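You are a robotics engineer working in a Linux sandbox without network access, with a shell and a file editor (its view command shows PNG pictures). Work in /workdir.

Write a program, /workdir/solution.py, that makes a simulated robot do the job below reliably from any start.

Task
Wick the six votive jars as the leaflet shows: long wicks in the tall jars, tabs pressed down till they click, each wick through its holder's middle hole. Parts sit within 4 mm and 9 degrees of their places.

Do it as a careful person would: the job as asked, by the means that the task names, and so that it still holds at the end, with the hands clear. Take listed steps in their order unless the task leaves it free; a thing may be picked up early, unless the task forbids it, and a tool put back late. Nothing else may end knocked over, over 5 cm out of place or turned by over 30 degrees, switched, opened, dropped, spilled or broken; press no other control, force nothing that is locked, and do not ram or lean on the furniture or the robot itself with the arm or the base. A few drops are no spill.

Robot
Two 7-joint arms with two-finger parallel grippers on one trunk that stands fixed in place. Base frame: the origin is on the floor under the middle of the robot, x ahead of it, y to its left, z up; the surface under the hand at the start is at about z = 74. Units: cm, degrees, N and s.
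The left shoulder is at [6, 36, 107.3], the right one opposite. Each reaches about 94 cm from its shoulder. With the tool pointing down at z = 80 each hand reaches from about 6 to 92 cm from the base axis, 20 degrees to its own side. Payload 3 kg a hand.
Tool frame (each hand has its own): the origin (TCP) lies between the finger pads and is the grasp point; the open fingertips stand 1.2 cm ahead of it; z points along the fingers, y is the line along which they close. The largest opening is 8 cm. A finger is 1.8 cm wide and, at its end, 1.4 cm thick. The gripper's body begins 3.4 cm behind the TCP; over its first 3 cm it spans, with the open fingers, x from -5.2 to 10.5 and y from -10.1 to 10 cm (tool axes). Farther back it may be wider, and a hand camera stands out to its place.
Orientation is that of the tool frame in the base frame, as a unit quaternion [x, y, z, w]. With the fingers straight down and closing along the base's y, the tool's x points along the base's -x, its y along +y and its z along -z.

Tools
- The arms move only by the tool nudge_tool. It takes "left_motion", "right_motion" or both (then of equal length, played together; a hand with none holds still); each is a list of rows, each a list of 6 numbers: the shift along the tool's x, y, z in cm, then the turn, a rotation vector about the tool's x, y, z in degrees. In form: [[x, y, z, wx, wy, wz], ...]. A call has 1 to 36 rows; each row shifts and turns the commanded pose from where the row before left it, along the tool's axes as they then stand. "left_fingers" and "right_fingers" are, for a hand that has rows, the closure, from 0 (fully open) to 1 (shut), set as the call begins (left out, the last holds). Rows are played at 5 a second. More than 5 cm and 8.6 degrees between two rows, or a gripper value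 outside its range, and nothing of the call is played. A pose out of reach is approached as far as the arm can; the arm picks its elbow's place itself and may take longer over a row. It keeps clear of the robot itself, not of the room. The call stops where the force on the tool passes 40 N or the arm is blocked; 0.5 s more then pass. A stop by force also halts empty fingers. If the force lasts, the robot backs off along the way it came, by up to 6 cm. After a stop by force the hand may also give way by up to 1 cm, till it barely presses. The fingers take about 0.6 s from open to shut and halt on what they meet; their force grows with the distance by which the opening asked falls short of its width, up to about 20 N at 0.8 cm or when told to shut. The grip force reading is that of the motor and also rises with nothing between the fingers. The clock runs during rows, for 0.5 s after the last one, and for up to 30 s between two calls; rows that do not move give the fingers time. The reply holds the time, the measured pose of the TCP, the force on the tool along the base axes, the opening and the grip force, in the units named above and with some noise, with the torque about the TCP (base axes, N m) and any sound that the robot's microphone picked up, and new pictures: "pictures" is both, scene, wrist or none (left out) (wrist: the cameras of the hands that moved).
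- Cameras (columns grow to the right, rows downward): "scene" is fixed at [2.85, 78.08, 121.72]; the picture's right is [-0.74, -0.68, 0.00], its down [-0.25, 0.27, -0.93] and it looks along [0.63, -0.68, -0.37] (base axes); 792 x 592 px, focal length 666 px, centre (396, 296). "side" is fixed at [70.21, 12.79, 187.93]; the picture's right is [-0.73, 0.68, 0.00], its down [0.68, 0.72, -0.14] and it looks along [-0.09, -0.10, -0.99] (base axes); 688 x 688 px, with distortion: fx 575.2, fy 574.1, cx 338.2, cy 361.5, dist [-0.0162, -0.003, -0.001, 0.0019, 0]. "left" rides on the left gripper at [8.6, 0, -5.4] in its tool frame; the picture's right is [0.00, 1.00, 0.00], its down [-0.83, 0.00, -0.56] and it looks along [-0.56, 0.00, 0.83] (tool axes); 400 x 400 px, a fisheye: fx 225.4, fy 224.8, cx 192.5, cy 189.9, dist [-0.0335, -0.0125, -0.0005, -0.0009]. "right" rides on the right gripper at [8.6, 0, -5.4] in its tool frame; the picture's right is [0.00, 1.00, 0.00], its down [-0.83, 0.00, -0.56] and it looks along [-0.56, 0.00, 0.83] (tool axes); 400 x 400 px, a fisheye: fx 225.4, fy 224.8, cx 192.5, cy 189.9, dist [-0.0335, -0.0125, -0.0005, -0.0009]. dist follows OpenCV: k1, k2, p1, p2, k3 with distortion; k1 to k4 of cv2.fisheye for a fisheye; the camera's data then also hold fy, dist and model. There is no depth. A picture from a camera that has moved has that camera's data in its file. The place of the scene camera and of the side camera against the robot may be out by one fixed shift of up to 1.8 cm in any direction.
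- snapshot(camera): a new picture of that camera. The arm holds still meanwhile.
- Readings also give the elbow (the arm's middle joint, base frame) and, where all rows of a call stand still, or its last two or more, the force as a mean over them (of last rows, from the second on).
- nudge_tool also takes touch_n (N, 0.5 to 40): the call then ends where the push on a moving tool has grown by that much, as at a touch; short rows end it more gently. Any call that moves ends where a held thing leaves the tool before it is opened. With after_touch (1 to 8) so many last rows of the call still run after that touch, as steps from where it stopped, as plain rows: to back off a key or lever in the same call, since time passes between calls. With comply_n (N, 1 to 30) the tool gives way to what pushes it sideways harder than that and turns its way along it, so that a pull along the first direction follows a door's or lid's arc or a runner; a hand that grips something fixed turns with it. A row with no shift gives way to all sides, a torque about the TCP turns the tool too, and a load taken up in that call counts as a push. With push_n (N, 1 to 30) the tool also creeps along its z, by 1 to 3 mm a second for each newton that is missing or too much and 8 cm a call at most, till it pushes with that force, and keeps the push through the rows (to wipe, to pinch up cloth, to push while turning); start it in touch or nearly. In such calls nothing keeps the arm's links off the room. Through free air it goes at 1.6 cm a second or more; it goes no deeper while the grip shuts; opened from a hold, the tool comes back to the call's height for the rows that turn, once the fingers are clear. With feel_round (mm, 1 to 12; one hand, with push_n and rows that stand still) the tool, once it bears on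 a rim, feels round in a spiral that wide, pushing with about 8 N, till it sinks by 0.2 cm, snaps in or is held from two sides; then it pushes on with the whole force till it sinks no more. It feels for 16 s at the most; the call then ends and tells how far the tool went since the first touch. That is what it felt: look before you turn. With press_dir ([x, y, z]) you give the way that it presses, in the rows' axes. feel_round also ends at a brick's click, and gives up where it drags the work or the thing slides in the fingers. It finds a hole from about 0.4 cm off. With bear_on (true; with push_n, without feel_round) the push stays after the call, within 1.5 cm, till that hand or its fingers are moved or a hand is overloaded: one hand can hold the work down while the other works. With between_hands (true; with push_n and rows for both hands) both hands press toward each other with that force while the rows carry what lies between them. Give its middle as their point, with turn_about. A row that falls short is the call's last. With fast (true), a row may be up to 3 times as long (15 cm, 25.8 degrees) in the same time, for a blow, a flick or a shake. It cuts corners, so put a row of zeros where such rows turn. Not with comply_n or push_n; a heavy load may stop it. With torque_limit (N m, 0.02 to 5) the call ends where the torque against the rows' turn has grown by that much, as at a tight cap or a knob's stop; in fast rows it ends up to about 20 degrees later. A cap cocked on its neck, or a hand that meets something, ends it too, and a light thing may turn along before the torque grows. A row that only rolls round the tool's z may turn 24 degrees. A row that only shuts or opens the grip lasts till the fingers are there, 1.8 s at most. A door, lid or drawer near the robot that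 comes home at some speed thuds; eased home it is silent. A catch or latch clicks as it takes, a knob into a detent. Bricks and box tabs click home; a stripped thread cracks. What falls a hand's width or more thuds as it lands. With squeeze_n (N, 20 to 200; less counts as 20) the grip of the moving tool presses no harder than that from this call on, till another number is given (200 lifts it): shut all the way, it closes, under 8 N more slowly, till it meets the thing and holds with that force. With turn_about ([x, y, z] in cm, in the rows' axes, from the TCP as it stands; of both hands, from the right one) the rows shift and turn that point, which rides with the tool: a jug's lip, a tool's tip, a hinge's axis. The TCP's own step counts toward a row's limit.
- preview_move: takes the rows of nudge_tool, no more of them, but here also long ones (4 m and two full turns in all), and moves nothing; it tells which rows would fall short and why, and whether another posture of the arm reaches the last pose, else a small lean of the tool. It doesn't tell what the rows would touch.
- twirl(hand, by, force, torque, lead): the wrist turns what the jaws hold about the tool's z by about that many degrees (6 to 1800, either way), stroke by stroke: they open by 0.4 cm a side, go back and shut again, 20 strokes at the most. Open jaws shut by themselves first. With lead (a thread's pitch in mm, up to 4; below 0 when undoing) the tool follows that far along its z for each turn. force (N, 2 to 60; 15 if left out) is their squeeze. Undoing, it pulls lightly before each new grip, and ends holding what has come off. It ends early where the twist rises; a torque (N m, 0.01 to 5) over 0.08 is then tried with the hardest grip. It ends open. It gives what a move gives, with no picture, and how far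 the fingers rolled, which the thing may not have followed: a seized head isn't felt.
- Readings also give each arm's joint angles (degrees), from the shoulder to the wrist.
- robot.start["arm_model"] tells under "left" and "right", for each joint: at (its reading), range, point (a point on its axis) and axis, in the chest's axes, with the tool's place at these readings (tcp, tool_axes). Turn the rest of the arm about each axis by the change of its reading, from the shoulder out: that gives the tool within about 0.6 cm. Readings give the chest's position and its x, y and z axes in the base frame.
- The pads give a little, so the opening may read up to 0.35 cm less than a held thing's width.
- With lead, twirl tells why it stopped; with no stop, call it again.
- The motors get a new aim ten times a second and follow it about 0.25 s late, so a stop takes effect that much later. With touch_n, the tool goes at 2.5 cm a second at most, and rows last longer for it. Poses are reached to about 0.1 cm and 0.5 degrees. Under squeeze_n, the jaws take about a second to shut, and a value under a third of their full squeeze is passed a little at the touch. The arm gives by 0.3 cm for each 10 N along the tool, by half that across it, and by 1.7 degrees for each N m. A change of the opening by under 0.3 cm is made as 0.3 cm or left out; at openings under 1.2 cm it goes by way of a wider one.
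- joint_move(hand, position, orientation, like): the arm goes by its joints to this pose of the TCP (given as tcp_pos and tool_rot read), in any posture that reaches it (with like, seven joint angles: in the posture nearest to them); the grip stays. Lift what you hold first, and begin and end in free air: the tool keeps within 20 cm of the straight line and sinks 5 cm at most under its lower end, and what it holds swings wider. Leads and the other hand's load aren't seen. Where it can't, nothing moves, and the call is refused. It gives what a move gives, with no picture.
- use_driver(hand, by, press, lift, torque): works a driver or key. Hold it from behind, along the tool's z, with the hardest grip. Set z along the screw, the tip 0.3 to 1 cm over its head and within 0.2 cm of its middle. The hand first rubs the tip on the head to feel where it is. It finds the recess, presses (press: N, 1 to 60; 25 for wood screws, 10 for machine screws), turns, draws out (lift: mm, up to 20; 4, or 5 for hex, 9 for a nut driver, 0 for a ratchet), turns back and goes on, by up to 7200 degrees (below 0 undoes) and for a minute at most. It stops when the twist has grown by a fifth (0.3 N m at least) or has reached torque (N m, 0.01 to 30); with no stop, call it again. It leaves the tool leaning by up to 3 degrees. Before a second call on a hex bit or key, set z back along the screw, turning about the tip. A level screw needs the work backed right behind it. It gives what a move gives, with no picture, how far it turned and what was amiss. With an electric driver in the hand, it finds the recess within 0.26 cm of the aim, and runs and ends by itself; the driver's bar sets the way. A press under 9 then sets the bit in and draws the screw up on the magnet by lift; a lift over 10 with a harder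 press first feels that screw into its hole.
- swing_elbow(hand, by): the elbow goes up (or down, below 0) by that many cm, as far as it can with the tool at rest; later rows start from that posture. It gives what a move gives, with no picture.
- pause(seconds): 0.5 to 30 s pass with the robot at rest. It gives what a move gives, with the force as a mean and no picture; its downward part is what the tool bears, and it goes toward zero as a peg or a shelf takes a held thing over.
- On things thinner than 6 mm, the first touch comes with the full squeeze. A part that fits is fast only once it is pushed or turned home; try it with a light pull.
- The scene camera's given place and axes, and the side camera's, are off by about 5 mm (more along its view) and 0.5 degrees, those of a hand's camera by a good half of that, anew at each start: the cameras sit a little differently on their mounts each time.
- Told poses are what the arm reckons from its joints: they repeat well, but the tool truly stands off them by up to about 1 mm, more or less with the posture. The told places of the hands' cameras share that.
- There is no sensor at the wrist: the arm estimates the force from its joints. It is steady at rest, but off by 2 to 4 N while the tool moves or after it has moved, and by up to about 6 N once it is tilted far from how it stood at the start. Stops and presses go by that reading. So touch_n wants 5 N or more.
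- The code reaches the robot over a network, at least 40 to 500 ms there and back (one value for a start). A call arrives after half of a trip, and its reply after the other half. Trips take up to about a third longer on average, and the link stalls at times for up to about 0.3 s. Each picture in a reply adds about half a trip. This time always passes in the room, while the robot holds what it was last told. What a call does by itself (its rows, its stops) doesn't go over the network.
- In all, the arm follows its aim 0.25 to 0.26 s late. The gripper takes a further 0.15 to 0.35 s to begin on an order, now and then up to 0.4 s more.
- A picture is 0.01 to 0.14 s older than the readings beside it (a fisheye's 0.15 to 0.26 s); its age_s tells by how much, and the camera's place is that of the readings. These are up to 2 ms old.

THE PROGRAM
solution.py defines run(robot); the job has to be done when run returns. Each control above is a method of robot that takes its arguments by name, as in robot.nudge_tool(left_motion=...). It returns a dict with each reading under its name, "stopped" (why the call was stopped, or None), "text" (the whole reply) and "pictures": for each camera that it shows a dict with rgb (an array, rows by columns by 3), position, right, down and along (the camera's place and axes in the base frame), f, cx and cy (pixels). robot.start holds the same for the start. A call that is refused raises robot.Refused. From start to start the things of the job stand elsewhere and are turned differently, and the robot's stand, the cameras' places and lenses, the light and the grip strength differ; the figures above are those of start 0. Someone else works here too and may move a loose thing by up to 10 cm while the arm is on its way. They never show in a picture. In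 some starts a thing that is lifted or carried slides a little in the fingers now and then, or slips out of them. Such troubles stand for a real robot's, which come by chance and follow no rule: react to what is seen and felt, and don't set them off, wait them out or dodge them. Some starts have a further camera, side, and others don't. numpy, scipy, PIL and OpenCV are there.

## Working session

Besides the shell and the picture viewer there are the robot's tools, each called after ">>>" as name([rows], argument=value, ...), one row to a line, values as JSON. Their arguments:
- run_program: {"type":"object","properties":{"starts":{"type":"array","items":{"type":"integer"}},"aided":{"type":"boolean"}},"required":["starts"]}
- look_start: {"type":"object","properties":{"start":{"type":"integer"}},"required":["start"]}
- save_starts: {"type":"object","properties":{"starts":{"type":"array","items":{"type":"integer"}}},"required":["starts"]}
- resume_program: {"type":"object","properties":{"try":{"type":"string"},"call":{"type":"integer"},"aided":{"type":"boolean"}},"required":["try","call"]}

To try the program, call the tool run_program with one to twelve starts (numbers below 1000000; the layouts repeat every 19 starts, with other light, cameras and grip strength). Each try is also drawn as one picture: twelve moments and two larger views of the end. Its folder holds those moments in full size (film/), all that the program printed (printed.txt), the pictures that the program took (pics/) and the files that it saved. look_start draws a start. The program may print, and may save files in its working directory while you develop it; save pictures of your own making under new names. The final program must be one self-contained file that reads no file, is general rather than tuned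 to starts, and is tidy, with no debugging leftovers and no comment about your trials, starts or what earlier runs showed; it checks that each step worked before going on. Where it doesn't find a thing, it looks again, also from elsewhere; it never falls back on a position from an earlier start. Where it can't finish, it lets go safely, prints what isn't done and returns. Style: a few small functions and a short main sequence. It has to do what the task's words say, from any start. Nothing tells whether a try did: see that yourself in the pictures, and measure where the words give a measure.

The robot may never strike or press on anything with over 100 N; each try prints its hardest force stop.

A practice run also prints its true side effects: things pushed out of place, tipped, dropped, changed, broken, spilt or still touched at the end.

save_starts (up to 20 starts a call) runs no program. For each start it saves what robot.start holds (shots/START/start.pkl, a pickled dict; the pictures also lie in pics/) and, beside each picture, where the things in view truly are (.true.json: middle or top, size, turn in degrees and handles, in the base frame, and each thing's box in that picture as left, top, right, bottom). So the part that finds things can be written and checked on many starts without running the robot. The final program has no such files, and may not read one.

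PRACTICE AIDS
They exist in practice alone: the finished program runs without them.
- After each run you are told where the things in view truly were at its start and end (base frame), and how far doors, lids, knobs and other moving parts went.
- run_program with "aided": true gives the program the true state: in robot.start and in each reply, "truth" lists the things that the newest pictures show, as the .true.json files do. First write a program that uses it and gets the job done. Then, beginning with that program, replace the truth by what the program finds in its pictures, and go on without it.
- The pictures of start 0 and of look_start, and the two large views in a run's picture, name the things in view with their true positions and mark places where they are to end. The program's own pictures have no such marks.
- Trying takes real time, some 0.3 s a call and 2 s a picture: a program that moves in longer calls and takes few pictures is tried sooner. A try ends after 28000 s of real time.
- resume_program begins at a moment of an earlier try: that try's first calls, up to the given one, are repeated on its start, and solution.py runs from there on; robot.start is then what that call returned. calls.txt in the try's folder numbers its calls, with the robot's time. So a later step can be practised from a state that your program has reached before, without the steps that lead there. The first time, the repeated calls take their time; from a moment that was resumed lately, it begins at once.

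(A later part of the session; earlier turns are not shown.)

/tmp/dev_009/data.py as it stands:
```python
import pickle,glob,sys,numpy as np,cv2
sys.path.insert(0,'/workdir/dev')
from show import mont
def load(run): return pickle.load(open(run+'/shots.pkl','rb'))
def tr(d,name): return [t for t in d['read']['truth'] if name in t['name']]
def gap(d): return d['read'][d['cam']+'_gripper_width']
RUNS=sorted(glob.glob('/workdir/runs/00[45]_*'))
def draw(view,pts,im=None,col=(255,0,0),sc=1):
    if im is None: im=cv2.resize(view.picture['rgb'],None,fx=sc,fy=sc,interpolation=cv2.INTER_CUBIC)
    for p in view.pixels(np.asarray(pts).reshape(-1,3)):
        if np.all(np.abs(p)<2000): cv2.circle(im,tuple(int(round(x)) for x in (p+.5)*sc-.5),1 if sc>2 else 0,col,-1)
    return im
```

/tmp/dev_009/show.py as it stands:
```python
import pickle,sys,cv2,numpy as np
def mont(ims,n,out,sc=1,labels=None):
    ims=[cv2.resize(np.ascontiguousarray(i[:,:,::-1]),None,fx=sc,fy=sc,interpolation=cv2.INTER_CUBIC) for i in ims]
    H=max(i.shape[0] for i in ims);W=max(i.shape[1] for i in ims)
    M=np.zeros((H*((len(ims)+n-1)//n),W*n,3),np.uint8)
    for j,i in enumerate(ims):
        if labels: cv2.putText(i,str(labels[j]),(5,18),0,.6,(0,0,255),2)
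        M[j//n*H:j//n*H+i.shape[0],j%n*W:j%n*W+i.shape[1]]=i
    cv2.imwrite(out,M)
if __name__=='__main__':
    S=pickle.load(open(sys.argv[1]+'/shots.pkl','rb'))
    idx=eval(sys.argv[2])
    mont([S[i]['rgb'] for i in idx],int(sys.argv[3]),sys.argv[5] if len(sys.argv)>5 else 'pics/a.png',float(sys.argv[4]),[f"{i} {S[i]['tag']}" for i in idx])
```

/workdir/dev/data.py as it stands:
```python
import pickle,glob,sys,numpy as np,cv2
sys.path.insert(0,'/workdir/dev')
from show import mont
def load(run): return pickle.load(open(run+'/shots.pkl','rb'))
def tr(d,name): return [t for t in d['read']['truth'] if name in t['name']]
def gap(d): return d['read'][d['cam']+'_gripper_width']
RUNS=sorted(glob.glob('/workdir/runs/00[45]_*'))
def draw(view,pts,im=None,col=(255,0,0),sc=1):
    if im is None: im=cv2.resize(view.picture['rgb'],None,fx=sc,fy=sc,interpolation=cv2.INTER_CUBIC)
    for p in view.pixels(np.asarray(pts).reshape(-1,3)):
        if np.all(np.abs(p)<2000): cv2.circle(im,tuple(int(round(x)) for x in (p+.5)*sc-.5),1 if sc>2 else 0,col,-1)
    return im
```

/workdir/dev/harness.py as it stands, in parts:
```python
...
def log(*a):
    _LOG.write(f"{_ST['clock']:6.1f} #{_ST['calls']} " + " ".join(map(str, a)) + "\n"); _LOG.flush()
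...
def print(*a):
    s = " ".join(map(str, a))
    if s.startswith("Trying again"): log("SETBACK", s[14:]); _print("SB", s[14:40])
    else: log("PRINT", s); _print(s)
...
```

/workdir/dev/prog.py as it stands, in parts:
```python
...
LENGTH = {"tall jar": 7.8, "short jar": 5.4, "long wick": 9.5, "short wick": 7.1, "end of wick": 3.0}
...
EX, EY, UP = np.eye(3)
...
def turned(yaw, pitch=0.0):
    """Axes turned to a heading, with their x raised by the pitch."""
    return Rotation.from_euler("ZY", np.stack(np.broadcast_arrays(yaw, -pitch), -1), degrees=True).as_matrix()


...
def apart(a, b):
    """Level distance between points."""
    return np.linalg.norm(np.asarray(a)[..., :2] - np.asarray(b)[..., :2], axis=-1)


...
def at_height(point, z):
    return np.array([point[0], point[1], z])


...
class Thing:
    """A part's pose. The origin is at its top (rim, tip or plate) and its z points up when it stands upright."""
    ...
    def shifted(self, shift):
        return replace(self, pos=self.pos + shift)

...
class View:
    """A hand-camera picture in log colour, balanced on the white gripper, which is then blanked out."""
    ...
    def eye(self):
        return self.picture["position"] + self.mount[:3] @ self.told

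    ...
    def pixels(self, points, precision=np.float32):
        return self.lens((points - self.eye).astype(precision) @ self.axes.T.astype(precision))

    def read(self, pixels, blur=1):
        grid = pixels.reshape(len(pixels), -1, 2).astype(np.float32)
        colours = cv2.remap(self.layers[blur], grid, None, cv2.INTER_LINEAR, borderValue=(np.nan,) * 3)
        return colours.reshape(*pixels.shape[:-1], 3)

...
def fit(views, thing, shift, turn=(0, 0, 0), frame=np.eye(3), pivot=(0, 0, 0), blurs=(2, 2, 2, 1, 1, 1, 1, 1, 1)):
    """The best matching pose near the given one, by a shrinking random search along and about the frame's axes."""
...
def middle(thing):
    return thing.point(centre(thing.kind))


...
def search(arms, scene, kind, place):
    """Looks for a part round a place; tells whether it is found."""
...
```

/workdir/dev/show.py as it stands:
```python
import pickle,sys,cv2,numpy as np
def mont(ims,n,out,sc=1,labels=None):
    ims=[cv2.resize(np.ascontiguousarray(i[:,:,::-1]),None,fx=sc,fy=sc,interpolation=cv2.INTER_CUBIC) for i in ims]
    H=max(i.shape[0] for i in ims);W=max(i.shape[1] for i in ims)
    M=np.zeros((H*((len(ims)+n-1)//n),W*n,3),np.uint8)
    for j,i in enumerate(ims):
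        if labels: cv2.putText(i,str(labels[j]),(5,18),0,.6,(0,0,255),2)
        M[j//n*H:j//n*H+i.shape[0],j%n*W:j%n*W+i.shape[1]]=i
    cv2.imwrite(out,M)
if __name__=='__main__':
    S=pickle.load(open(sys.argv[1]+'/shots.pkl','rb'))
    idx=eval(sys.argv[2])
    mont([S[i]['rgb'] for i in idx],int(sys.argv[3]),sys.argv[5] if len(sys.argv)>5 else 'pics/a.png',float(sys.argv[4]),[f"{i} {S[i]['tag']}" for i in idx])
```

```bash
cd /workdir && grep -v "stops so far" runs/013_start49/log.txt | sed -E 's/ +/ /g' | awk '/SETBACK a part/{n++} n>=1' | grep -E "SETBACK|SEARCHED|PICK|load <holder|lower left.*holder|confirm <(short|long) wick|got .*holder|SETDOWN" | sed -E 's/-> <holder.*//' | awk '/slipped/{c=18} c-->0' | cut -c1-190 | tail -34; echo; for r in runs/00[89]_* runs/01*_*; do awk -v r=${r:5} '/PICK/{k=$5" "$6; d=0; t=$1} /DROP/{d=1} /SETBACK.*slipped/{if(!d) print r, k, int($1-t)}' $r/log.txt; done | sed -E 's/[<\[].*(holder|jar|wick).* ([0-9]+)$/\1 \2/' | tr '\n' ';'
```

```text
 238.3 #106 SETBACK a part slipped out of the fingers.
 288.9 #119 SEARCHED <short jar [54.49 44.32 76.7 ] y-0 l0 s0.71 | err [-0.11 0.12 0. ]>
 288.9 #120 PICK left <short jar [54.49 44.32 76.7 ] y-0 l0 s0.71 | err [-0.11 0.12 0. ]> (0, 0, -0.8) [54.49 44.32 78.6 0. 0. ] gap 8.0 skew 0 cost 0.1
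 307.0 #128 SETBACK a part slipped out of the fingers.
 354.3 #141 SEARCHED <short jar [54.42 30.1 78.36] y78 l74 s0.38 | err [ 0.02 0.2 -0.04] tilt75>
 354.3 #142 PICK left <short jar [54.42 30.1 78.36] y78 l74 s0.38 | err [ 0.02 0.2 -0.04] tilt75> (0, 0, -0.8) [53.81 28.24 79.61 71.89 10. ] gap 8.0 skew 0 cost 6.8
 374.1 #149 SETDOWN <short jar [56. 46. 76.7] y0 l0 s0.00 | err [ 1.6 16.1 -1.7] tilt75> 15
 389.5 #159 PICK left <short jar [56.03 46.11 76.7 ] y0 l0 s0.71 | err [0.03 0.21 0. ]> (0, 0, -0.8) [56.03 46.11 78.6 15. 0. ] gap 8.0 skew 0 cost 0.0
 417.1 #176 PICK left <short jar [72.79 63.15 76.7 ] y0 l0 s0.63 | err [-0.31 -0.05 0. ]> (0, 0, -0.8) [72.79 63.15 78.6 15. 0. ] gap 8.0 skew 0 cost 0.1
 447.9 #193 PICK left <short jar [61.18 68.08 76.7 ] y0 l0 s0.63 | err [-0.42 -0.02 0. ]> (0, 0, -0.8) [61.18 68.08 78.6 30. 0. ] gap 8.0 skew 0 cost 0.0
 475.2 #210 PICK left <long wick [70.42 -6.81 79.75] y0 l0 s0.70 | err [-0.08 -0.01 0.05]> (0, 0, -0.7) [ 70.42 -6.81 84.3 -30. 0. ] gap 2.41 skew 0 cost 0.6
 482.3 #213 confirm <long wick [70.42 -6.81 79.75] y0 l0 s0.70 | err [-0.08 -0.01 0.05]> -> <long wick [70.44 -6.75 79.75] y0 l0 s0.68 | err [-0.06 0.05 0.05]>
 500.7 #225 PICK left <long wick [ 69.64 -10.77 79.75] y0 l0 s0.69 | err [-0.06 -0.07 0.05]> (0, 0, -0.7) [ 69.53 -10.71 84.44 -30. 10. ] gap 2.41 skew 0 cost 0.7
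 509.8 #228 confirm <long wick [ 69.64 -10.77 79.75] y0 l0 s0.69 | err [-0.06 -0.07 0.05]> -> <long wick [ 69.73 -10.67 79.75] y0 l0 s0.69 | err [0.03 0.03 0.05]>
 535.7 #241 PICK right <long wick [ 68.88 -14.7 79.75] y0 l0 s0.69 | err [-0.02 -0. 0.05]> (0, 0, -0.7) [ 68.88 -14.7 84.3 15. 0. ] gap 2.41 skew 0 cost 0.3
 547.2 #244 confirm <long wick [ 68.88 -14.7 79.75] y0 l0 s0.69 | err [-0.02 -0. 0.05]> -> <long wick [ 69.03 -14.66 79.75] y0 l0 s0.72 | err [0.13 0.04 0.05]>
 565.9 #256 PICK right <short wick [ 68.16 -18.67 78.55] y0 l0 s0.68> (0, 0, -0.7) [ 67.9 -18.73 82.14 15. 20. ] gap 2.41 skew 0 cost 1.3
 573.9 #259 confirm <short wick [ 68.16 -18.67 78.55] y0 l0 s0.68> -> <short wick [ 68.46 -18.58 78.55] y0 l0 s0.65>
 597.8 #272 PICK right <short wick [ 67.41 -22.59 78.55] y0 l0 s0.60> (0, 0, -0.7) [ 67.41 -22.59 81.9 15. 0. ] gap 2.41 skew 0 cost 0.0
 606.2 #275 confirm <short wick [ 67.41 -22.59 78.55] y0 l0 s0.60> -> <short wick [ 67.54 -22.51 78.55] y0 l0 s0.69>
 626.3 #287 PICK right <short wick [ 66.67 -26.52 78.55] y0 l0 s0.59> (0, 0, -0.7) [ 66.67 -26.52 81.9 15. 0. ] gap 2.41 skew 0 cost 0.1

009_start3 wick 14;010_start15 wick 17;010_start4 wick 11;011_start20 wick 20;011_start24 holder 13;011_start25 jar 15;011_start27 jar 16;011_start27 holder 22;011_start30 wick 14;012_start32 holder 30;012_start34 jar 12;012_start38 holder 12;013_start46 jar 12;013_start46 holder 14;013_start49 jar 15;013_start49 jar 18;013_start51 holder 37;013_start53 holder 14;
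```

```bash
cd /workdir && grep -v "stops so far" runs/013_start49/log.txt | sed -E 's/ +/ /g' | grep -B22 -A3 "SETBACK a holder didn" | grep -v " shot " | sed -E 's/s0\.[0-9]+ \|//g' | cut -c1-200; cat > dev/hcases.py <<'E'
"""collect holder threading cases: views, nominal held pose, truth"""
import sys,re; sys.path.insert(0,'/workdir/dev')
from data import *
C=[]
for r in sorted(glob.glob('/workdir/runs/01[1-9]_*')):
    S=load(r); L=open(r+'/log.txt').read().split('\n'); by={d['call']:i for i,d in enumerate(S)}
    for n,l in enumerate(L):
        m=re.search(r'#(\d+)\s+load <holder \[(.*?)\] y(-?\d+) l(\d+)',l)
        if not m or int(m[1]) not in by: continue
        i=by[int(m[1])]
        if 'thread' not in S[i]['tag'] or not S[i]['read'].get('truth'): continue
        w=re.search(r'confirm <(\w+ wick) \[(.*?)\].*?-> (?:<\w+ wick \[(.*?)\])?',L[n+1])
        rel=next((d for d in S[i+1:i+2] if 'release' in d['tag']),None)
        strip=lambda d:d and {k:v for k,v in d.items() if k!='scene'}
        C.append(dict(name=r[-11:]+'#'+m[1],views=[strip(d) for d in S[i-1:i+1] if 'thread' in d['tag']],mid=np.array(m[2].split(),float),yaw=float(m[3]),lean=float(m[4]),
                      kind=w[1],prior=np.array(w[2].split(),float),seen=w[3] and np.array(w[3].split(),float),rel=strip(rel)))
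pickle.dump(C,open('/tmp/hcases.pkl','wb')); print(len(C))
E
python dev/hcases.py
```

```text
 704.1 #324 confirm <holder [64.47 29.44 82.45] y176 l0  err [-0.03 0.04 -0.05] dy-0> -> <holder [64.4 29.52 82.45] y176 l0  err [-0.1 0.12 -0.05] dy-0>
 704.1 #324 DONE thread_holder
 704.1 #325 PICK left <holder [ 50.52 -10.35 76.45] y177 l0  err [-0.08 -0.05 -0.05] dy-0> (0, 0, -0.1) [ 50.52 -10.35 77.7 -3.4 0. ] gap 2.6 skew 0 cost 0.6
 710.7 #327 confirm <holder [ 50.52 -10.35 76.45] y177 l0  err [-0.08 -0.05 -0.05] dy-0> -> <holder [ 50.52 -10.2 76.45] y177 l0  err [-0.08 0.1 -0.05] dy-0>
 714.5 #330 lower left 0.04 [ 0.6 0. -0.9] 
 716.5 #331 got 1.34 <holder [ 50.53 -10.16 76.45] y177 l0  err [-0.07 0.04 -0.05] dy1>
 726.0 #336 load <holder [54.32 26.63 85.11] y175 l0  err [0.02 0.03 0.31] dy0 tilt1> -> <holder [53.82 26.74 85.11] y175 l1  err [-0.48 0.14 0.31] dy0 tilt1>
 726.0 #336 confirm <short wick [54.58 30.09 79.25] y0 l0 s0.00> -> <short wick [54.47 30.23 79.25] y0 l0 s0.55>
 731.1 #340 lower left 2.7 [-1. -2. -1.6] <holder [54.5 30.2 82.75] y176 l0  err [-0.5 0.2 0.25] dy-0 tilt5>
 737.3 #345 load <holder [54.1 26.76 85.04] y175 l0  err [-0.5 0.16 0.24] dy0 tilt5> -> <holder [54.18 26.79 85.05] y175 l6  err [-0.42 0.19 0.25] dy0 tilt5>
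 737.3 #345 confirm <short wick [54.47 30.23 79.25] y0 l0 s0.55> -> <short wick [54.47 30.23 79.25] y0 l0 s0.55>
 742.5 #349 lower left 2.66 [-2.1 1. 0.3] <holder [54.74 30.22 82.71] y176 l0  err [-0.36 0.22 0.21] dy-0>
 748.6 #354 load <holder [54.22 26.7 85.14] y176 l0  err [-0.38 0.2 0.24] dy-0> -> <holder [54.64 26.56 85.18] y176 l6  err [0.04 0.06 0.28] dy-0 tilt0>
 748.6 #354 confirm <short wick [54.47 30.23 79.25] y0 l0 s0.55> -> <short wick [54.51 30.2 79.25] y0 l0 s0.52>
 753.7 #358 lower left 2.78 [-1. 0.6 -0.2] <holder [54.29 30.19 82.83] y175 l0  err [0.09 0.09 0.23] dy0 tilt7>
 753.7 #358 SETBACK a holder didn't go over its wick.
 753.7 #358 SETDOWN <holder [56. 46. 74.46] y0 l0  err [ 1.8 15.9 -8.14] dy5 tilt7> 0
 758.6 #361 load <holder [56.01 45.99 77.58] y180 l0  err [ 0.01 -0.01 0.28] dy-0 tilt7> -> <holder [55.55 46.09 77.58] y180 l6  err [-0.45 0.09 0.28] dy-0 tilt7>
206
```

```bash
cd /workdir && cat > dev/t_load.py <<'E'
import sys; sys.path.insert(0,'/workdir/dev')
from data import *
from prog import *
np.set_printoptions(precision=2,suppress=True)
C=pickle.load(open('/tmp/hcases.pkl','rb')); R=[]
for c in C:
    d=c['views'][-1]; v=View(d,d['mount'],d['gap'])
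    if c['lean']>1: continue
    held=Thing('holder',c['mid']+0.45*UP,turned(c['yaw'])); t=min(tr(d,'holder'),key=lambda t:np.linalg.norm(t['centre']-c['mid']))
    F=turned(d['aim'][3]); same=fit([v],held,(0.03,0.03,0.03),blurs=(1,1))
    slid=max((fit([v],held.shifted(-z*UP),(0.25,0.05,0.2),(0,4,1),F) for z in (0,0.35)),key=lambda p:p.score)
    e0=(middle(held)-t['centre'])@F; e1=(middle(slid)-t['centre'])@F; sh=(slid.pos-held.pos)@F
    R.append(np.r_[same.score,slid.score,e0,e1,sh,slid.lean,t['tilt']])
    if np.linalg.norm(e0)>0.25 or slid.score-same.score>0.07 or np.linalg.norm(sh)>0.3 or t['tilt']>2: print(c['name'],f'{same.score:.2f} {slid.score:.2f}',e0,e1,'shift',sh,round(slid.lean),t['tilt'])
R=np.array(R); ok=(np.linalg.norm(R[:,2:5],axis=1)<0.25)&(R[:,-1]<3)
print(ok.sum(),'\nmean',R[ok].mean(0),'\nstd',R[ok].std(0),'\nmin',R[ok].min(0),'\nmax',R[ok].max(0)); print(np.percentile((R[:,1]-R[:,0])[ok],[50,90,99]))
E
python dev/t_load.py
```

```text
011_start19#779 0.49 0.54 [-0.14 -0.06  0.01] [ 0.51 -0.03 -0.35] shift [ 0.66  0.03 -0.36] 1 0
011_start19#817 0.49 0.53 [-0.09  0.02 -0.04] [ 0.51  0.05 -0.5 ] shift [ 0.62  0.02 -0.46] 4 0
011_start20#365 0.50 0.52 [-0.07  0.04  0.25] [ 0.1  -0.02 -0.12] shift [ 0.16 -0.06 -0.37] 0 1
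011_start21#467 0.44 0.50 [-0.06  0.01 -0.05] [ 0.19  0.05 -0.25] shift [ 0.29  0.05 -0.21] 6 2
011_start22#285 0.41 0.45 [ 0.01  0.01 -0.01] [ 0.36 -0.08 -0.38] shift [ 0.41 -0.1  -0.37] 8 0
011_start24#888 0.38 0.50 [ 0.12  0.05 -0.36] [ 0.44  0.04 -0.2 ] shift [ 0.29 -0.01  0.16] 4 5
011_start24#896 0.38 0.50 [ 0.07 -0.03 -0.32] [ 0.41  0.02 -0.15] shift [0.3  0.05 0.16] 5 6
011_start24#905 0.38 0.50 [ 0.12  0.02 -0.33] [ 0.39  0.08 -0.05] shift [0.24 0.06 0.28] 4 6
011_start28#371 0.53 0.57 [-0.06 -0.02  0.03] [ 0.09  0.04 -0.29] shift [ 0.16  0.07 -0.32] 2 0
012_start29#413 0.55 0.61 [-0.06 -0.04  0.03] [ 0.45 -0.12 -0.31] shift [ 0.52 -0.07 -0.34] 1 0
012_start29#434 0.50 0.51 [ 0.01 -0.06 -0.03] [ 0.57 -0.01 -0.39] shift [ 0.57  0.05 -0.36] 2 0
012_start31#341 0.50 0.54 [ 0.14 -0.01  0.02] [ 0.37  0.   -0.2 ] shift [ 0.23  0.01 -0.22] 0 0
012_start31#417 0.49 0.58 [0.09 0.03 0.29] [ 0.28  0.05 -0.1 ] shift [ 0.19  0.02 -0.39] 0 0
012_start32#411 0.37 0.59 [-0.93  0.    0.39] [-0.18  0.1   0.27] shift [ 0.61  0.1  -0.15] 18 19
012_start32#640 0.52 0.56 [-0.03 -0.01  0.18] [ 0.2   0.12 -0.03] shift [ 0.22  0.12 -0.21] 1 0
012_start32#659 0.52 0.61 [ 0.06 -0.02  0.  ] [0.12 0.09 0.03] shift [0.07 0.11 0.03] 1 0
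012_start32#722 0.49 0.56 [ 0.05  0.01 -0.03] [ 0.16  0.18 -0.02] shift [0.11 0.17 0.01] 1 0
012_start32#744 0.49 0.59 [ 0.07 -0.01  0.04] [ 0.18 -0.05 -0.39] shift [ 0.18 -0.04 -0.44] 8 0
012_start33#567 0.48 0.53 [-0.01 -0.03 -0.06] [ 0.51  0.06 -0.32] shift [ 0.54  0.09 -0.26] 3 1
012_start34#328 0.33 0.47 [-0.03  0.01  0.38] [-0.2  -0.01  0.19] shift [-0.18 -0.02 -0.19] 2 0
012_start34#348 0.36 0.39 [-0.08  0.05 -0.01] [ 0.49  0.01 -0.21] shift [ 0.58 -0.04 -0.2 ] 1 1
012_start35#315 0.45 0.52 [ 0.07  0.04 -0.05] [ 0.25 -0.01 -0.  ] shift [ 0.17 -0.05  0.05] 1 0
012_start35#486 0.50 0.54 [-0.02  0.02  0.17] [ 0.27 -0.04 -0.03] shift [ 0.29 -0.06 -0.2 ] 1 2
012_start36#405 0.50 0.53 [ 0.07  0.02 -0.07] [ 0.6  -0.   -0.34] shift [ 0.49 -0.02 -0.27] 5 0
012_start37#271 0.45 0.51 [0.05 0.03 0.12] [ 0.14  0.12 -0.22] shift [ 0.09  0.09 -0.34] 1 0
012_start37#310 0.40 0.58 [0.07 0.03 0.3 ] [0.02 0.13 0.01] shift [-0.05  0.1  -0.29] 0 0
012_start37#393 0.52 0.51 [-0.09  0.04 -0.01] [ 0.16  0.06 -0.22] shift [ 0.29  0.02 -0.21] 6 0
012_start38#341 0.49 0.53 [-0.01 -0.07 -0.01] [ 0.34 -0.15 -0.18] shift [ 0.35 -0.08 -0.17] 1 0
012_start38#363 0.48 0.50 [ 0.11  0.   -0.03] [ 0.3  -0.07 -0.28] shift [ 0.19 -0.07 -0.25] 0 0
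012_start38#401 0.33 0.52 [0.13 0.01 0.08] [ 0.09 -0.06 -0.01] shift [ 0.   -0.07 -0.1 ] 6 6
012_start39#315 0.35 0.44 [-0.16 -0.02 -0.02] [ 0.03 -0.05  0.04] shift [ 0.18 -0.03  0.06] 1 0
012_start39#333 0.27 0.42 [0.03 0.01 0.27] [ 0.17  0.   -0.04] shift [ 0.13 -0.01 -0.31] 1 1
012_start39#355 0.39 0.51 [-0.02  0.    0.3 ] [ 0.07  0.01 -0.19] shift [ 0.1   0.   -0.49] 1 0
012_start39#435 0.49 0.53 [-0.1   0.04  0.08] [ 0.03  0.03 -0.23] shift [ 0.15 -0.01 -0.31] 3 2
012_start41#627 0.42 0.43 [-0.06  0.08  0.02] [ 0.42  0.03 -0.37] shift [ 0.53 -0.05 -0.39] 5 0
012_start41#726 0.44 0.47 [-0.11  0.06 -0.02] [ 0.32  0.02 -0.13] shift [ 0.46 -0.04 -0.11] 4 0
013_start42#274 0.40 0.47 [-0.02  0.03 -0.09] [ 0.15  0.19 -0.2 ] shift [ 0.16  0.16 -0.11] 1 0
013_start42#292 0.44 0.46 [ 0.01  0.08 -0.02] [ 0.34  0.2  -0.28] shift [ 0.37  0.12 -0.27] 5 0
013_start43#250 0.46 0.51 [ 0.02 -0.01 -0.03] [ 0.39 -0.01 -0.16] shift [ 0.4  -0.01 -0.13] 4 1
013_start43#269 0.45 0.49 [ 0.02 -0.02 -0.02] [ 0.3  -0.03 -0.12] shift [ 0.31 -0.01 -0.1 ] 5 0
013_start43#313 0.50 0.51 [ 0.03  0.03 -0.05] [ 0.44  0.02 -0.28] shift [ 0.44 -0.   -0.24] 3 0
013_start43#332 0.46 0.48 [-0.03 -0.03 -0.04] [ 0.46 -0.03 -0.26] shift [ 0.5  -0.01 -0.22] 2 0
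013_start43#351 0.46 0.49 [ 0.02 -0.03 -0.02] [ 0.5  -0.02 -0.19] shift [ 0.5   0.   -0.17] 1 0
013_start44#256 0.41 0.43 [-0.08 -0.    0.01] [ 0.3   0.06 -0.19] shift [ 0.43  0.06 -0.2 ] 6 1
013_start44#294 0.37 0.40 [-0.07  0.04  0.  ] [ 0.32  0.1  -0.39] shift [ 0.44  0.06 -0.39] 6 1
013_start44#350 0.41 0.45 [-0.03  0.01 -0.02] [ 0.3   0.08 -0.29] shift [ 0.29  0.08 -0.27] 5 1
013_start45#252 0.44 0.50 [-0.03  0.03 -0.03] [ 0.6   0.05 -0.51] shift [ 0.64  0.02 -0.48] 2 1
013_start45#297 0.47 0.53 [-0.01  0.02 -0.04] [ 0.54 -0.01 -0.47] shift [ 0.57 -0.02 -0.43] 2 0
013_start45#316 0.45 0.53 [-0.05  0.01 -0.06] [ 0.3  -0.04 -0.2 ] shift [ 0.39 -0.05 -0.14] 4 1
013_start45#335 0.48 0.53 [0.02 0.06 0.04] [ 0.45  0.02 -0.19] shift [ 0.44 -0.04 -0.23] 2 0
013_start45#354 0.46 0.51 [-0.01  0.02  0.05] [ 0.59 -0.02 -0.36] shift [ 0.61 -0.04 -0.41] 1 0
013_start46#276 0.37 0.44 [-0.12 -0.01 -0.01] [ 0.33  0.11 -0.09] shift [ 0.46  0.12 -0.09] 2 1
013_start46#294 0.30 0.40 [-0.07  0.03  0.02] [ 0.13  0.18 -0.07] shift [ 0.19  0.15 -0.09] 1 0
013_start46#313 0.46 0.50 [-0.1   0.02 -0.05] [ 0.3   0.13 -0.3 ] shift [ 0.44  0.12 -0.25] 5 1
013_start47#257 0.42 0.50 [-0.19  0.02 -0.05] [ 0.21 -0.04 -0.15] shift [ 0.39 -0.06 -0.1 ] 2 1
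013_start47#276 0.40 0.45 [-0.17  0.07 -0.06] [ 0.17  0.01 -0.21] shift [ 0.34 -0.06 -0.15] 0 0
013_start47#320 0.42 0.46 [-0.14  0.02 -0.05] [ 0.12 -0.01 -0.19] shift [ 0.28 -0.03 -0.14] 3 1
013_start48#292 0.53 0.60 [0.06 0.   0.  ] [ 0.07  0.14 -0.1 ] shift [ 0.01  0.14 -0.1 ] 0 0
013_start48#330 0.54 0.62 [ 0.07  0.01 -0.01] [ 0.11  0.17 -0.15] shift [ 0.05  0.16 -0.14] 0 0
013_start48#370 0.47 0.49 [ 0.03  0.01 -0.05] [ 0.56 -0.03 -0.33] shift [ 0.55 -0.04 -0.28] 2 1
013_start49#336 0.28 0.44 [0.02 0.03 0.31] [ 0.09  0.12 -0.15] shift [ 0.07  0.09 -0.46] 1 1
013_start49#345 0.32 0.49 [-0.51  0.12  0.24] [-0.03  0.16 -0.04] shift [ 0.52  0.04 -0.28] 5 5
013_start49#354 0.45 0.49 [-0.39  0.17  0.24] [0.05 0.16 0.01] shift [ 0.44 -0.01 -0.23] 0 0
013_start50#254 0.49 0.52 [-0.05  0.04 -0.04] [ 0.2  -0.06 -0.19] shift [ 0.24 -0.11 -0.15] 1 0
013_start50#293 0.50 0.53 [-0.04 -0.05  0.01] [ 0.19 -0.12 -0.25] shift [ 0.23 -0.08 -0.26] 0 1
013_start50#333 0.57 0.62 [-0.11  0.04 -0.05] [ 0.12 -0.08 -0.21] shift [ 0.23 -0.12 -0.16] 1 0
013_start50#353 0.54 0.57 [-0.08 -0.05  0.02] [ 0.24 -0.12 -0.11] shift [ 0.33 -0.06 -0.13] 1 0
013_start51#314 0.34 0.52 [ 0.58 -0.01  0.34] [ 0.41 -0.03 -0.28] shift [-0.13 -0.02 -0.63] 6 9
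013_start51#323 0.31 0.55 [ 0.54 -0.03  0.33] [ 0.24 -0.07 -0.3 ] shift [-0.23 -0.03 -0.64] 8 8
013_start51#358 0.52 0.56 [-0.06 -0.05  0.  ] [ 0.31 -0.04 -0.28] shift [ 0.37  0.02 -0.28] 1 0
013_start51#378 0.52 0.57 [-0.09 -0.02 -0.04] [ 0.27 -0.03 -0.29] shift [ 0.36 -0.01 -0.25] 0 0
013_start51#397 0.53 0.56 [-0.11 -0.04 -0.05] [ 0.33 -0.02 -0.37] shift [ 0.44  0.02 -0.32] 0 0
013_start51#416 0.55 0.58 [-0.07 -0.    0.  ] [ 0.26 -0.02 -0.2 ] shift [ 0.34 -0.02 -0.2 ] 2 1
013_start51#438 0.48 0.62 [-0.    0.09  0.02] [-0.06  0.09 -0.6 ] shift [ 0.03 -0.01 -0.63] 11 0
013_start52#263 0.54 0.61 [-0.14 -0.05 -0.05] [ 0.16 -0.17 -0.14] shift [ 0.3  -0.12 -0.09] 0 0
013_start52#282 0.58 0.64 [-0.17 -0.   -0.03] [ 0.13 -0.13 -0.16] shift [ 0.3  -0.13 -0.13] 1 0
013_start52#301 0.56 0.59 [-0.15 -0.    0.  ] [ 0.15 -0.09 -0.15] shift [ 0.29 -0.09 -0.15] 1 0
013_start52#320 0.53 0.57 [-0.13  0.03 -0.08] [ 0.13 -0.09 -0.17] shift [ 0.27 -0.12 -0.09] 2 0
013_start52#339 0.65 0.71 [-0.13  0.02 -0.03] [ 0.25 -0.09 -0.27] shift [ 0.38 -0.1  -0.24] 0 0
013_start52#379 0.51 0.53 [-0.06  0.14  0.02] [ 0.07  0.2  -0.25] shift [ 0.15  0.07 -0.27] 3 0
189 
mean [ 0.48  0.52 -0.01 -0.   -0.01  0.16  0.01 -0.13  0.17  0.01 -0.12  1.57
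  0.24] 
std [0.06 0.06 0.08 0.04 0.04 0.16 0.09 0.12 0.17 0.08 0.12 1.6  0.46] 
min [ 0.3   0.35 -0.21 -0.1  -0.14 -0.18 -0.18 -0.6  -0.13 -0.15 -0.63  0.05
  0.  ] 
max [ 0.66  0.71  0.18  0.14  0.18  0.6   0.2   0.2   0.66  0.17  0.18 10.63
  2.  ]
[0.03 0.06 0.11]
```

```bash
cd /workdir && cat > dev/t_aim.py <<'E'
import sys; sys.path.insert(0,'/workdir/dev')
from data import *
from prog import *
np.set_printoptions(precision=2,suppress=True)
C=pickle.load(open('/tmp/hcases.pkl','rb')); R=[]; N=[]; SC=[]
for c in C:
    if len(c['views'])<2 or c['lean']>1: continue
    V=[View(d,d['mount'],d['gap']) for d in c['views']]; d=c['views'][-1]; F=turned(d['aim'][3])
    h=min(tr(d,'holder'),key=lambda t:np.linalg.norm(t['centre']-c['mid'])); eh=c['mid']-h['centre']
    if np.linalg.norm(eh[:2])>0.3 or h['tilt']>3: continue
    J=min(tr(d,'votive'),key=lambda t:apart(t['centre'],c['prior'])); ideal=np.array(J['centre'])+eh
    jk='tall jar' if 'long' in c['kind'] else 'short jar'
    jar=Thing(jk,at_height(c['prior'],75+LENGTH[jk]),np.eye(3)); wick=Thing(c['kind'],at_height(c['prior'],75.7+LENGTH[c['kind']]),np.eye(3))
    held=Thing('holder',c['mid']+0.45*UP,turned(c['yaw']))
    j=fit(V,jar,(0.1,0.1,0)); w=fit(V,wick,(0.1,0.1,0))
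    R.append([((p-ideal)@F)[:2] for p in (c['prior'],w.pos,j.pos,(w.pos+j.pos)/2,ideal-eh)]); N.append(c['name']); SC.append((w.score,j.score,'long' in c['kind']))
R=np.array(R); SC=np.array(SC); print(len(R))
for k,n in enumerate(('prior','wick','jar','avg','-eh')): e=np.linalg.norm(R[:,k],axis=1); print(n,R[:,k].mean(0),R[:,k].std(0),np.percentile(e,[50,90,97,100]), 'long',R[SC[:,2]>0,k].mean(0),'short',R[SC[:,2]==0,k].mean(0))
print(np.percentile(SC[:,:2],[0,3,50],axis=0).T)
E
python dev/t_aim.py
```

```text
196
prior [-0.03  0.  ] [0.12 0.11] [0.15 0.26 0.29 0.37] long [-0.03  0.  ] short [-0.03  0.  ]
wick [-0.04 -0.01] [0.11 0.1 ] [0.13 0.23 0.28 0.35] long [0. 0.] short [-0.07 -0.02]
jar [-0.05  0.01] [0.1  0.09] [0.13 0.21 0.24 0.3 ] long [-0.09  0.01] short [-0.02  0.01]
avg [-0.04  0.  ] [0.09 0.09] [0.13 0.2  0.23 0.27] long [-0.04  0.  ] short [-0.05 -0.  ]
-eh [0.01 0.  ] [0.08 0.04] [0.08 0.14 0.17 0.21] long [ 0.02 -0.  ] short [-0.    0.01]
[[0.15 0.37 0.51]
 [0.1  0.2  0.42]]
```

```bash
cd /workdir && cat > dev/t_aim2.py <<'E'
import sys; sys.path.insert(0,'/workdir/dev')
from data import *
from prog import *
np.set_printoptions(precision=2,suppress=True)
C=pickle.load(open('/tmp/hcases.pkl','rb')); R=[]; N=[]
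for c in C:
    if len(c['views'])<2 or c['lean']>1: continue
    V=[View(d,d['mount'],d['gap']) for d in c['views']]; d=c['views'][-1]; F=turned(d['aim'][3])
    h=min(tr(d,'holder'),key=lambda t:np.linalg.norm(t['centre']-c['mid'])); eh=c['mid']-h['centre']
    if np.linalg.norm(eh)>0.22 or h['tilt']>3: continue
    J=min(tr(d,'votive'),key=lambda t:apart(t['centre'],c['prior'])); ideal=np.array(J['centre'])+eh
    jk='tall jar' if 'long' in c['kind'] else 'short jar'
    jar=Thing(jk,at_height(c['prior'],75+LENGTH[jk]),np.eye(3)); wick=Thing(c['kind'],at_height(c['prior'],75.7+LENGTH[c['kind']]),np.eye(3))
    held=Thing('holder',c['mid']+0.45*UP,turned(c['yaw']))
    j=fit(V,jar,(0.1,0.1,0)); w=fit(V,wick,(0.1,0.1,0)); s=fit(V[-1:],held,(0.1,0.1,0),frame=F)
    R.append([((p-ideal)@F)[:2] for p in (c['prior'],w.pos,j.pos,(w.pos+j.pos)/2)]+[((s.pos-held.pos)@F)[:2]]); N.append(c['name'][:11]+d['cam'][0])
R=np.array(R); print(len(R),'shift',R[:,4].mean(0),R[:,4].std(0))
for k,n in enumerate(('prior','wick','jar','avg')):
    for a in (0,1):
        p=np.polyfit(R[:,4,a],R[:,k,a],1); print(n,'xy'[a],p,R[:,k,a].std().round(3),(R[:,k,a]-np.polyval(p,R[:,4,a])).std().round(3),(R[:,k,a]-R[:,4,a]).std().round(3))
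N=np.array(N); print('within-start std of shift',np.mean([R[N==n,4].std(0) for n in set(N) if (N==n).sum()>3],axis=0))
E
python dev/t_aim2.py
```

```text
189 shift [0.04 0.02] [0.08 0.09]
prior x [ 0.57 -0.06] 0.125 0.116 0.121
prior y [ 0.55 -0.01] 0.116 0.105 0.112
wick x [ 0.66 -0.07] 0.107 0.091 0.096
wick y [ 0.83 -0.02] 0.103 0.073 0.075
jar x [ 0.58 -0.08] 0.097 0.084 0.091
jar y [ 0.82 -0.  ] 0.091 0.057 0.06
avg x [ 0.62 -0.07] 0.091 0.075 0.081
avg y [ 0.82 -0.01] 0.094 0.061 0.063
within-start std of shift [0.04 0.02]
```

```bash
cd /workdir && cat > dev/t_inplace.py <<'E'
import sys; sys.path.insert(0,'/workdir/dev')
from data import *
from prog import *
np.set_printoptions(precision=2,suppress=True)
P={}; 
for r in sorted(glob.glob('/workdir/runs/01[1-9]_*')):
    S=load(r)
    for d in S:
        T=d['read'].get('truth'); 
        if not T: continue
        tag='release' if 'release' in d['tag'] else 'inspect' if 'inspect/measure' in d['tag'] else 'close' if 'inspect' in d['tag'] or 'examine' in d['tag'] else None
        if not tag: continue
        b=tr(d,'board')[0]; v=None
        for J in tr(d,'votive'):
            c=np.array(J['centre'])
            if J['tilt'] or not (abs(c[2]-78.9)<.11 and 'tall' in J['name'] or abs(c[2]-77.7)<.11 and 'short' in J['name']): continue
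            top=at_height(c,82.9 if 'tall' in J['name'] else 80.5); v=v or View(d,d['mount'],d['gap'])
            if tag=='release' and apart(top,d['aim'])>1 or tag=='close' and np.linalg.norm(v.pixels(top)-[195,190])>70: continue
            H=[h for h in tr(d,'holder') if np.linalg.norm(np.array(h['centre'])-top)<1]
            if H and H[0]['tilt']>3: continue
            s=fit([v],Thing('holder',top,turned(b['yaw']+90)),(.15,.15,0),(0,0,1.5)).score
            P.setdefault((tag,bool(H)),[]).append(s)
for k,v in sorted(P.items()): print(k,len(v),np.percentile(v,[0,1,5,25,50,75,95,100]))
E
python dev/t_inplace.py
```

```text
('close', False) 160 [-0.04 -0.02  0.01  0.04  0.09  0.13  0.2   0.4 ]
('close', True) 93 [0.35 0.36 0.38 0.47 0.53 0.57 0.7  0.76]
('inspect', False) 22 [-0.01 -0.    0.    0.03  0.04  0.1   0.16  0.16]
('inspect', True) 400 [0.11 0.24 0.31 0.52 0.6  0.69 0.76 0.8 ]
('release', False) 216 [-0.08 -0.08 -0.06 -0.02  0.01  0.04  0.06  0.12]
('release', True) 182 [0.28 0.31 0.33 0.48 0.55 0.64 0.73 0.79]
```

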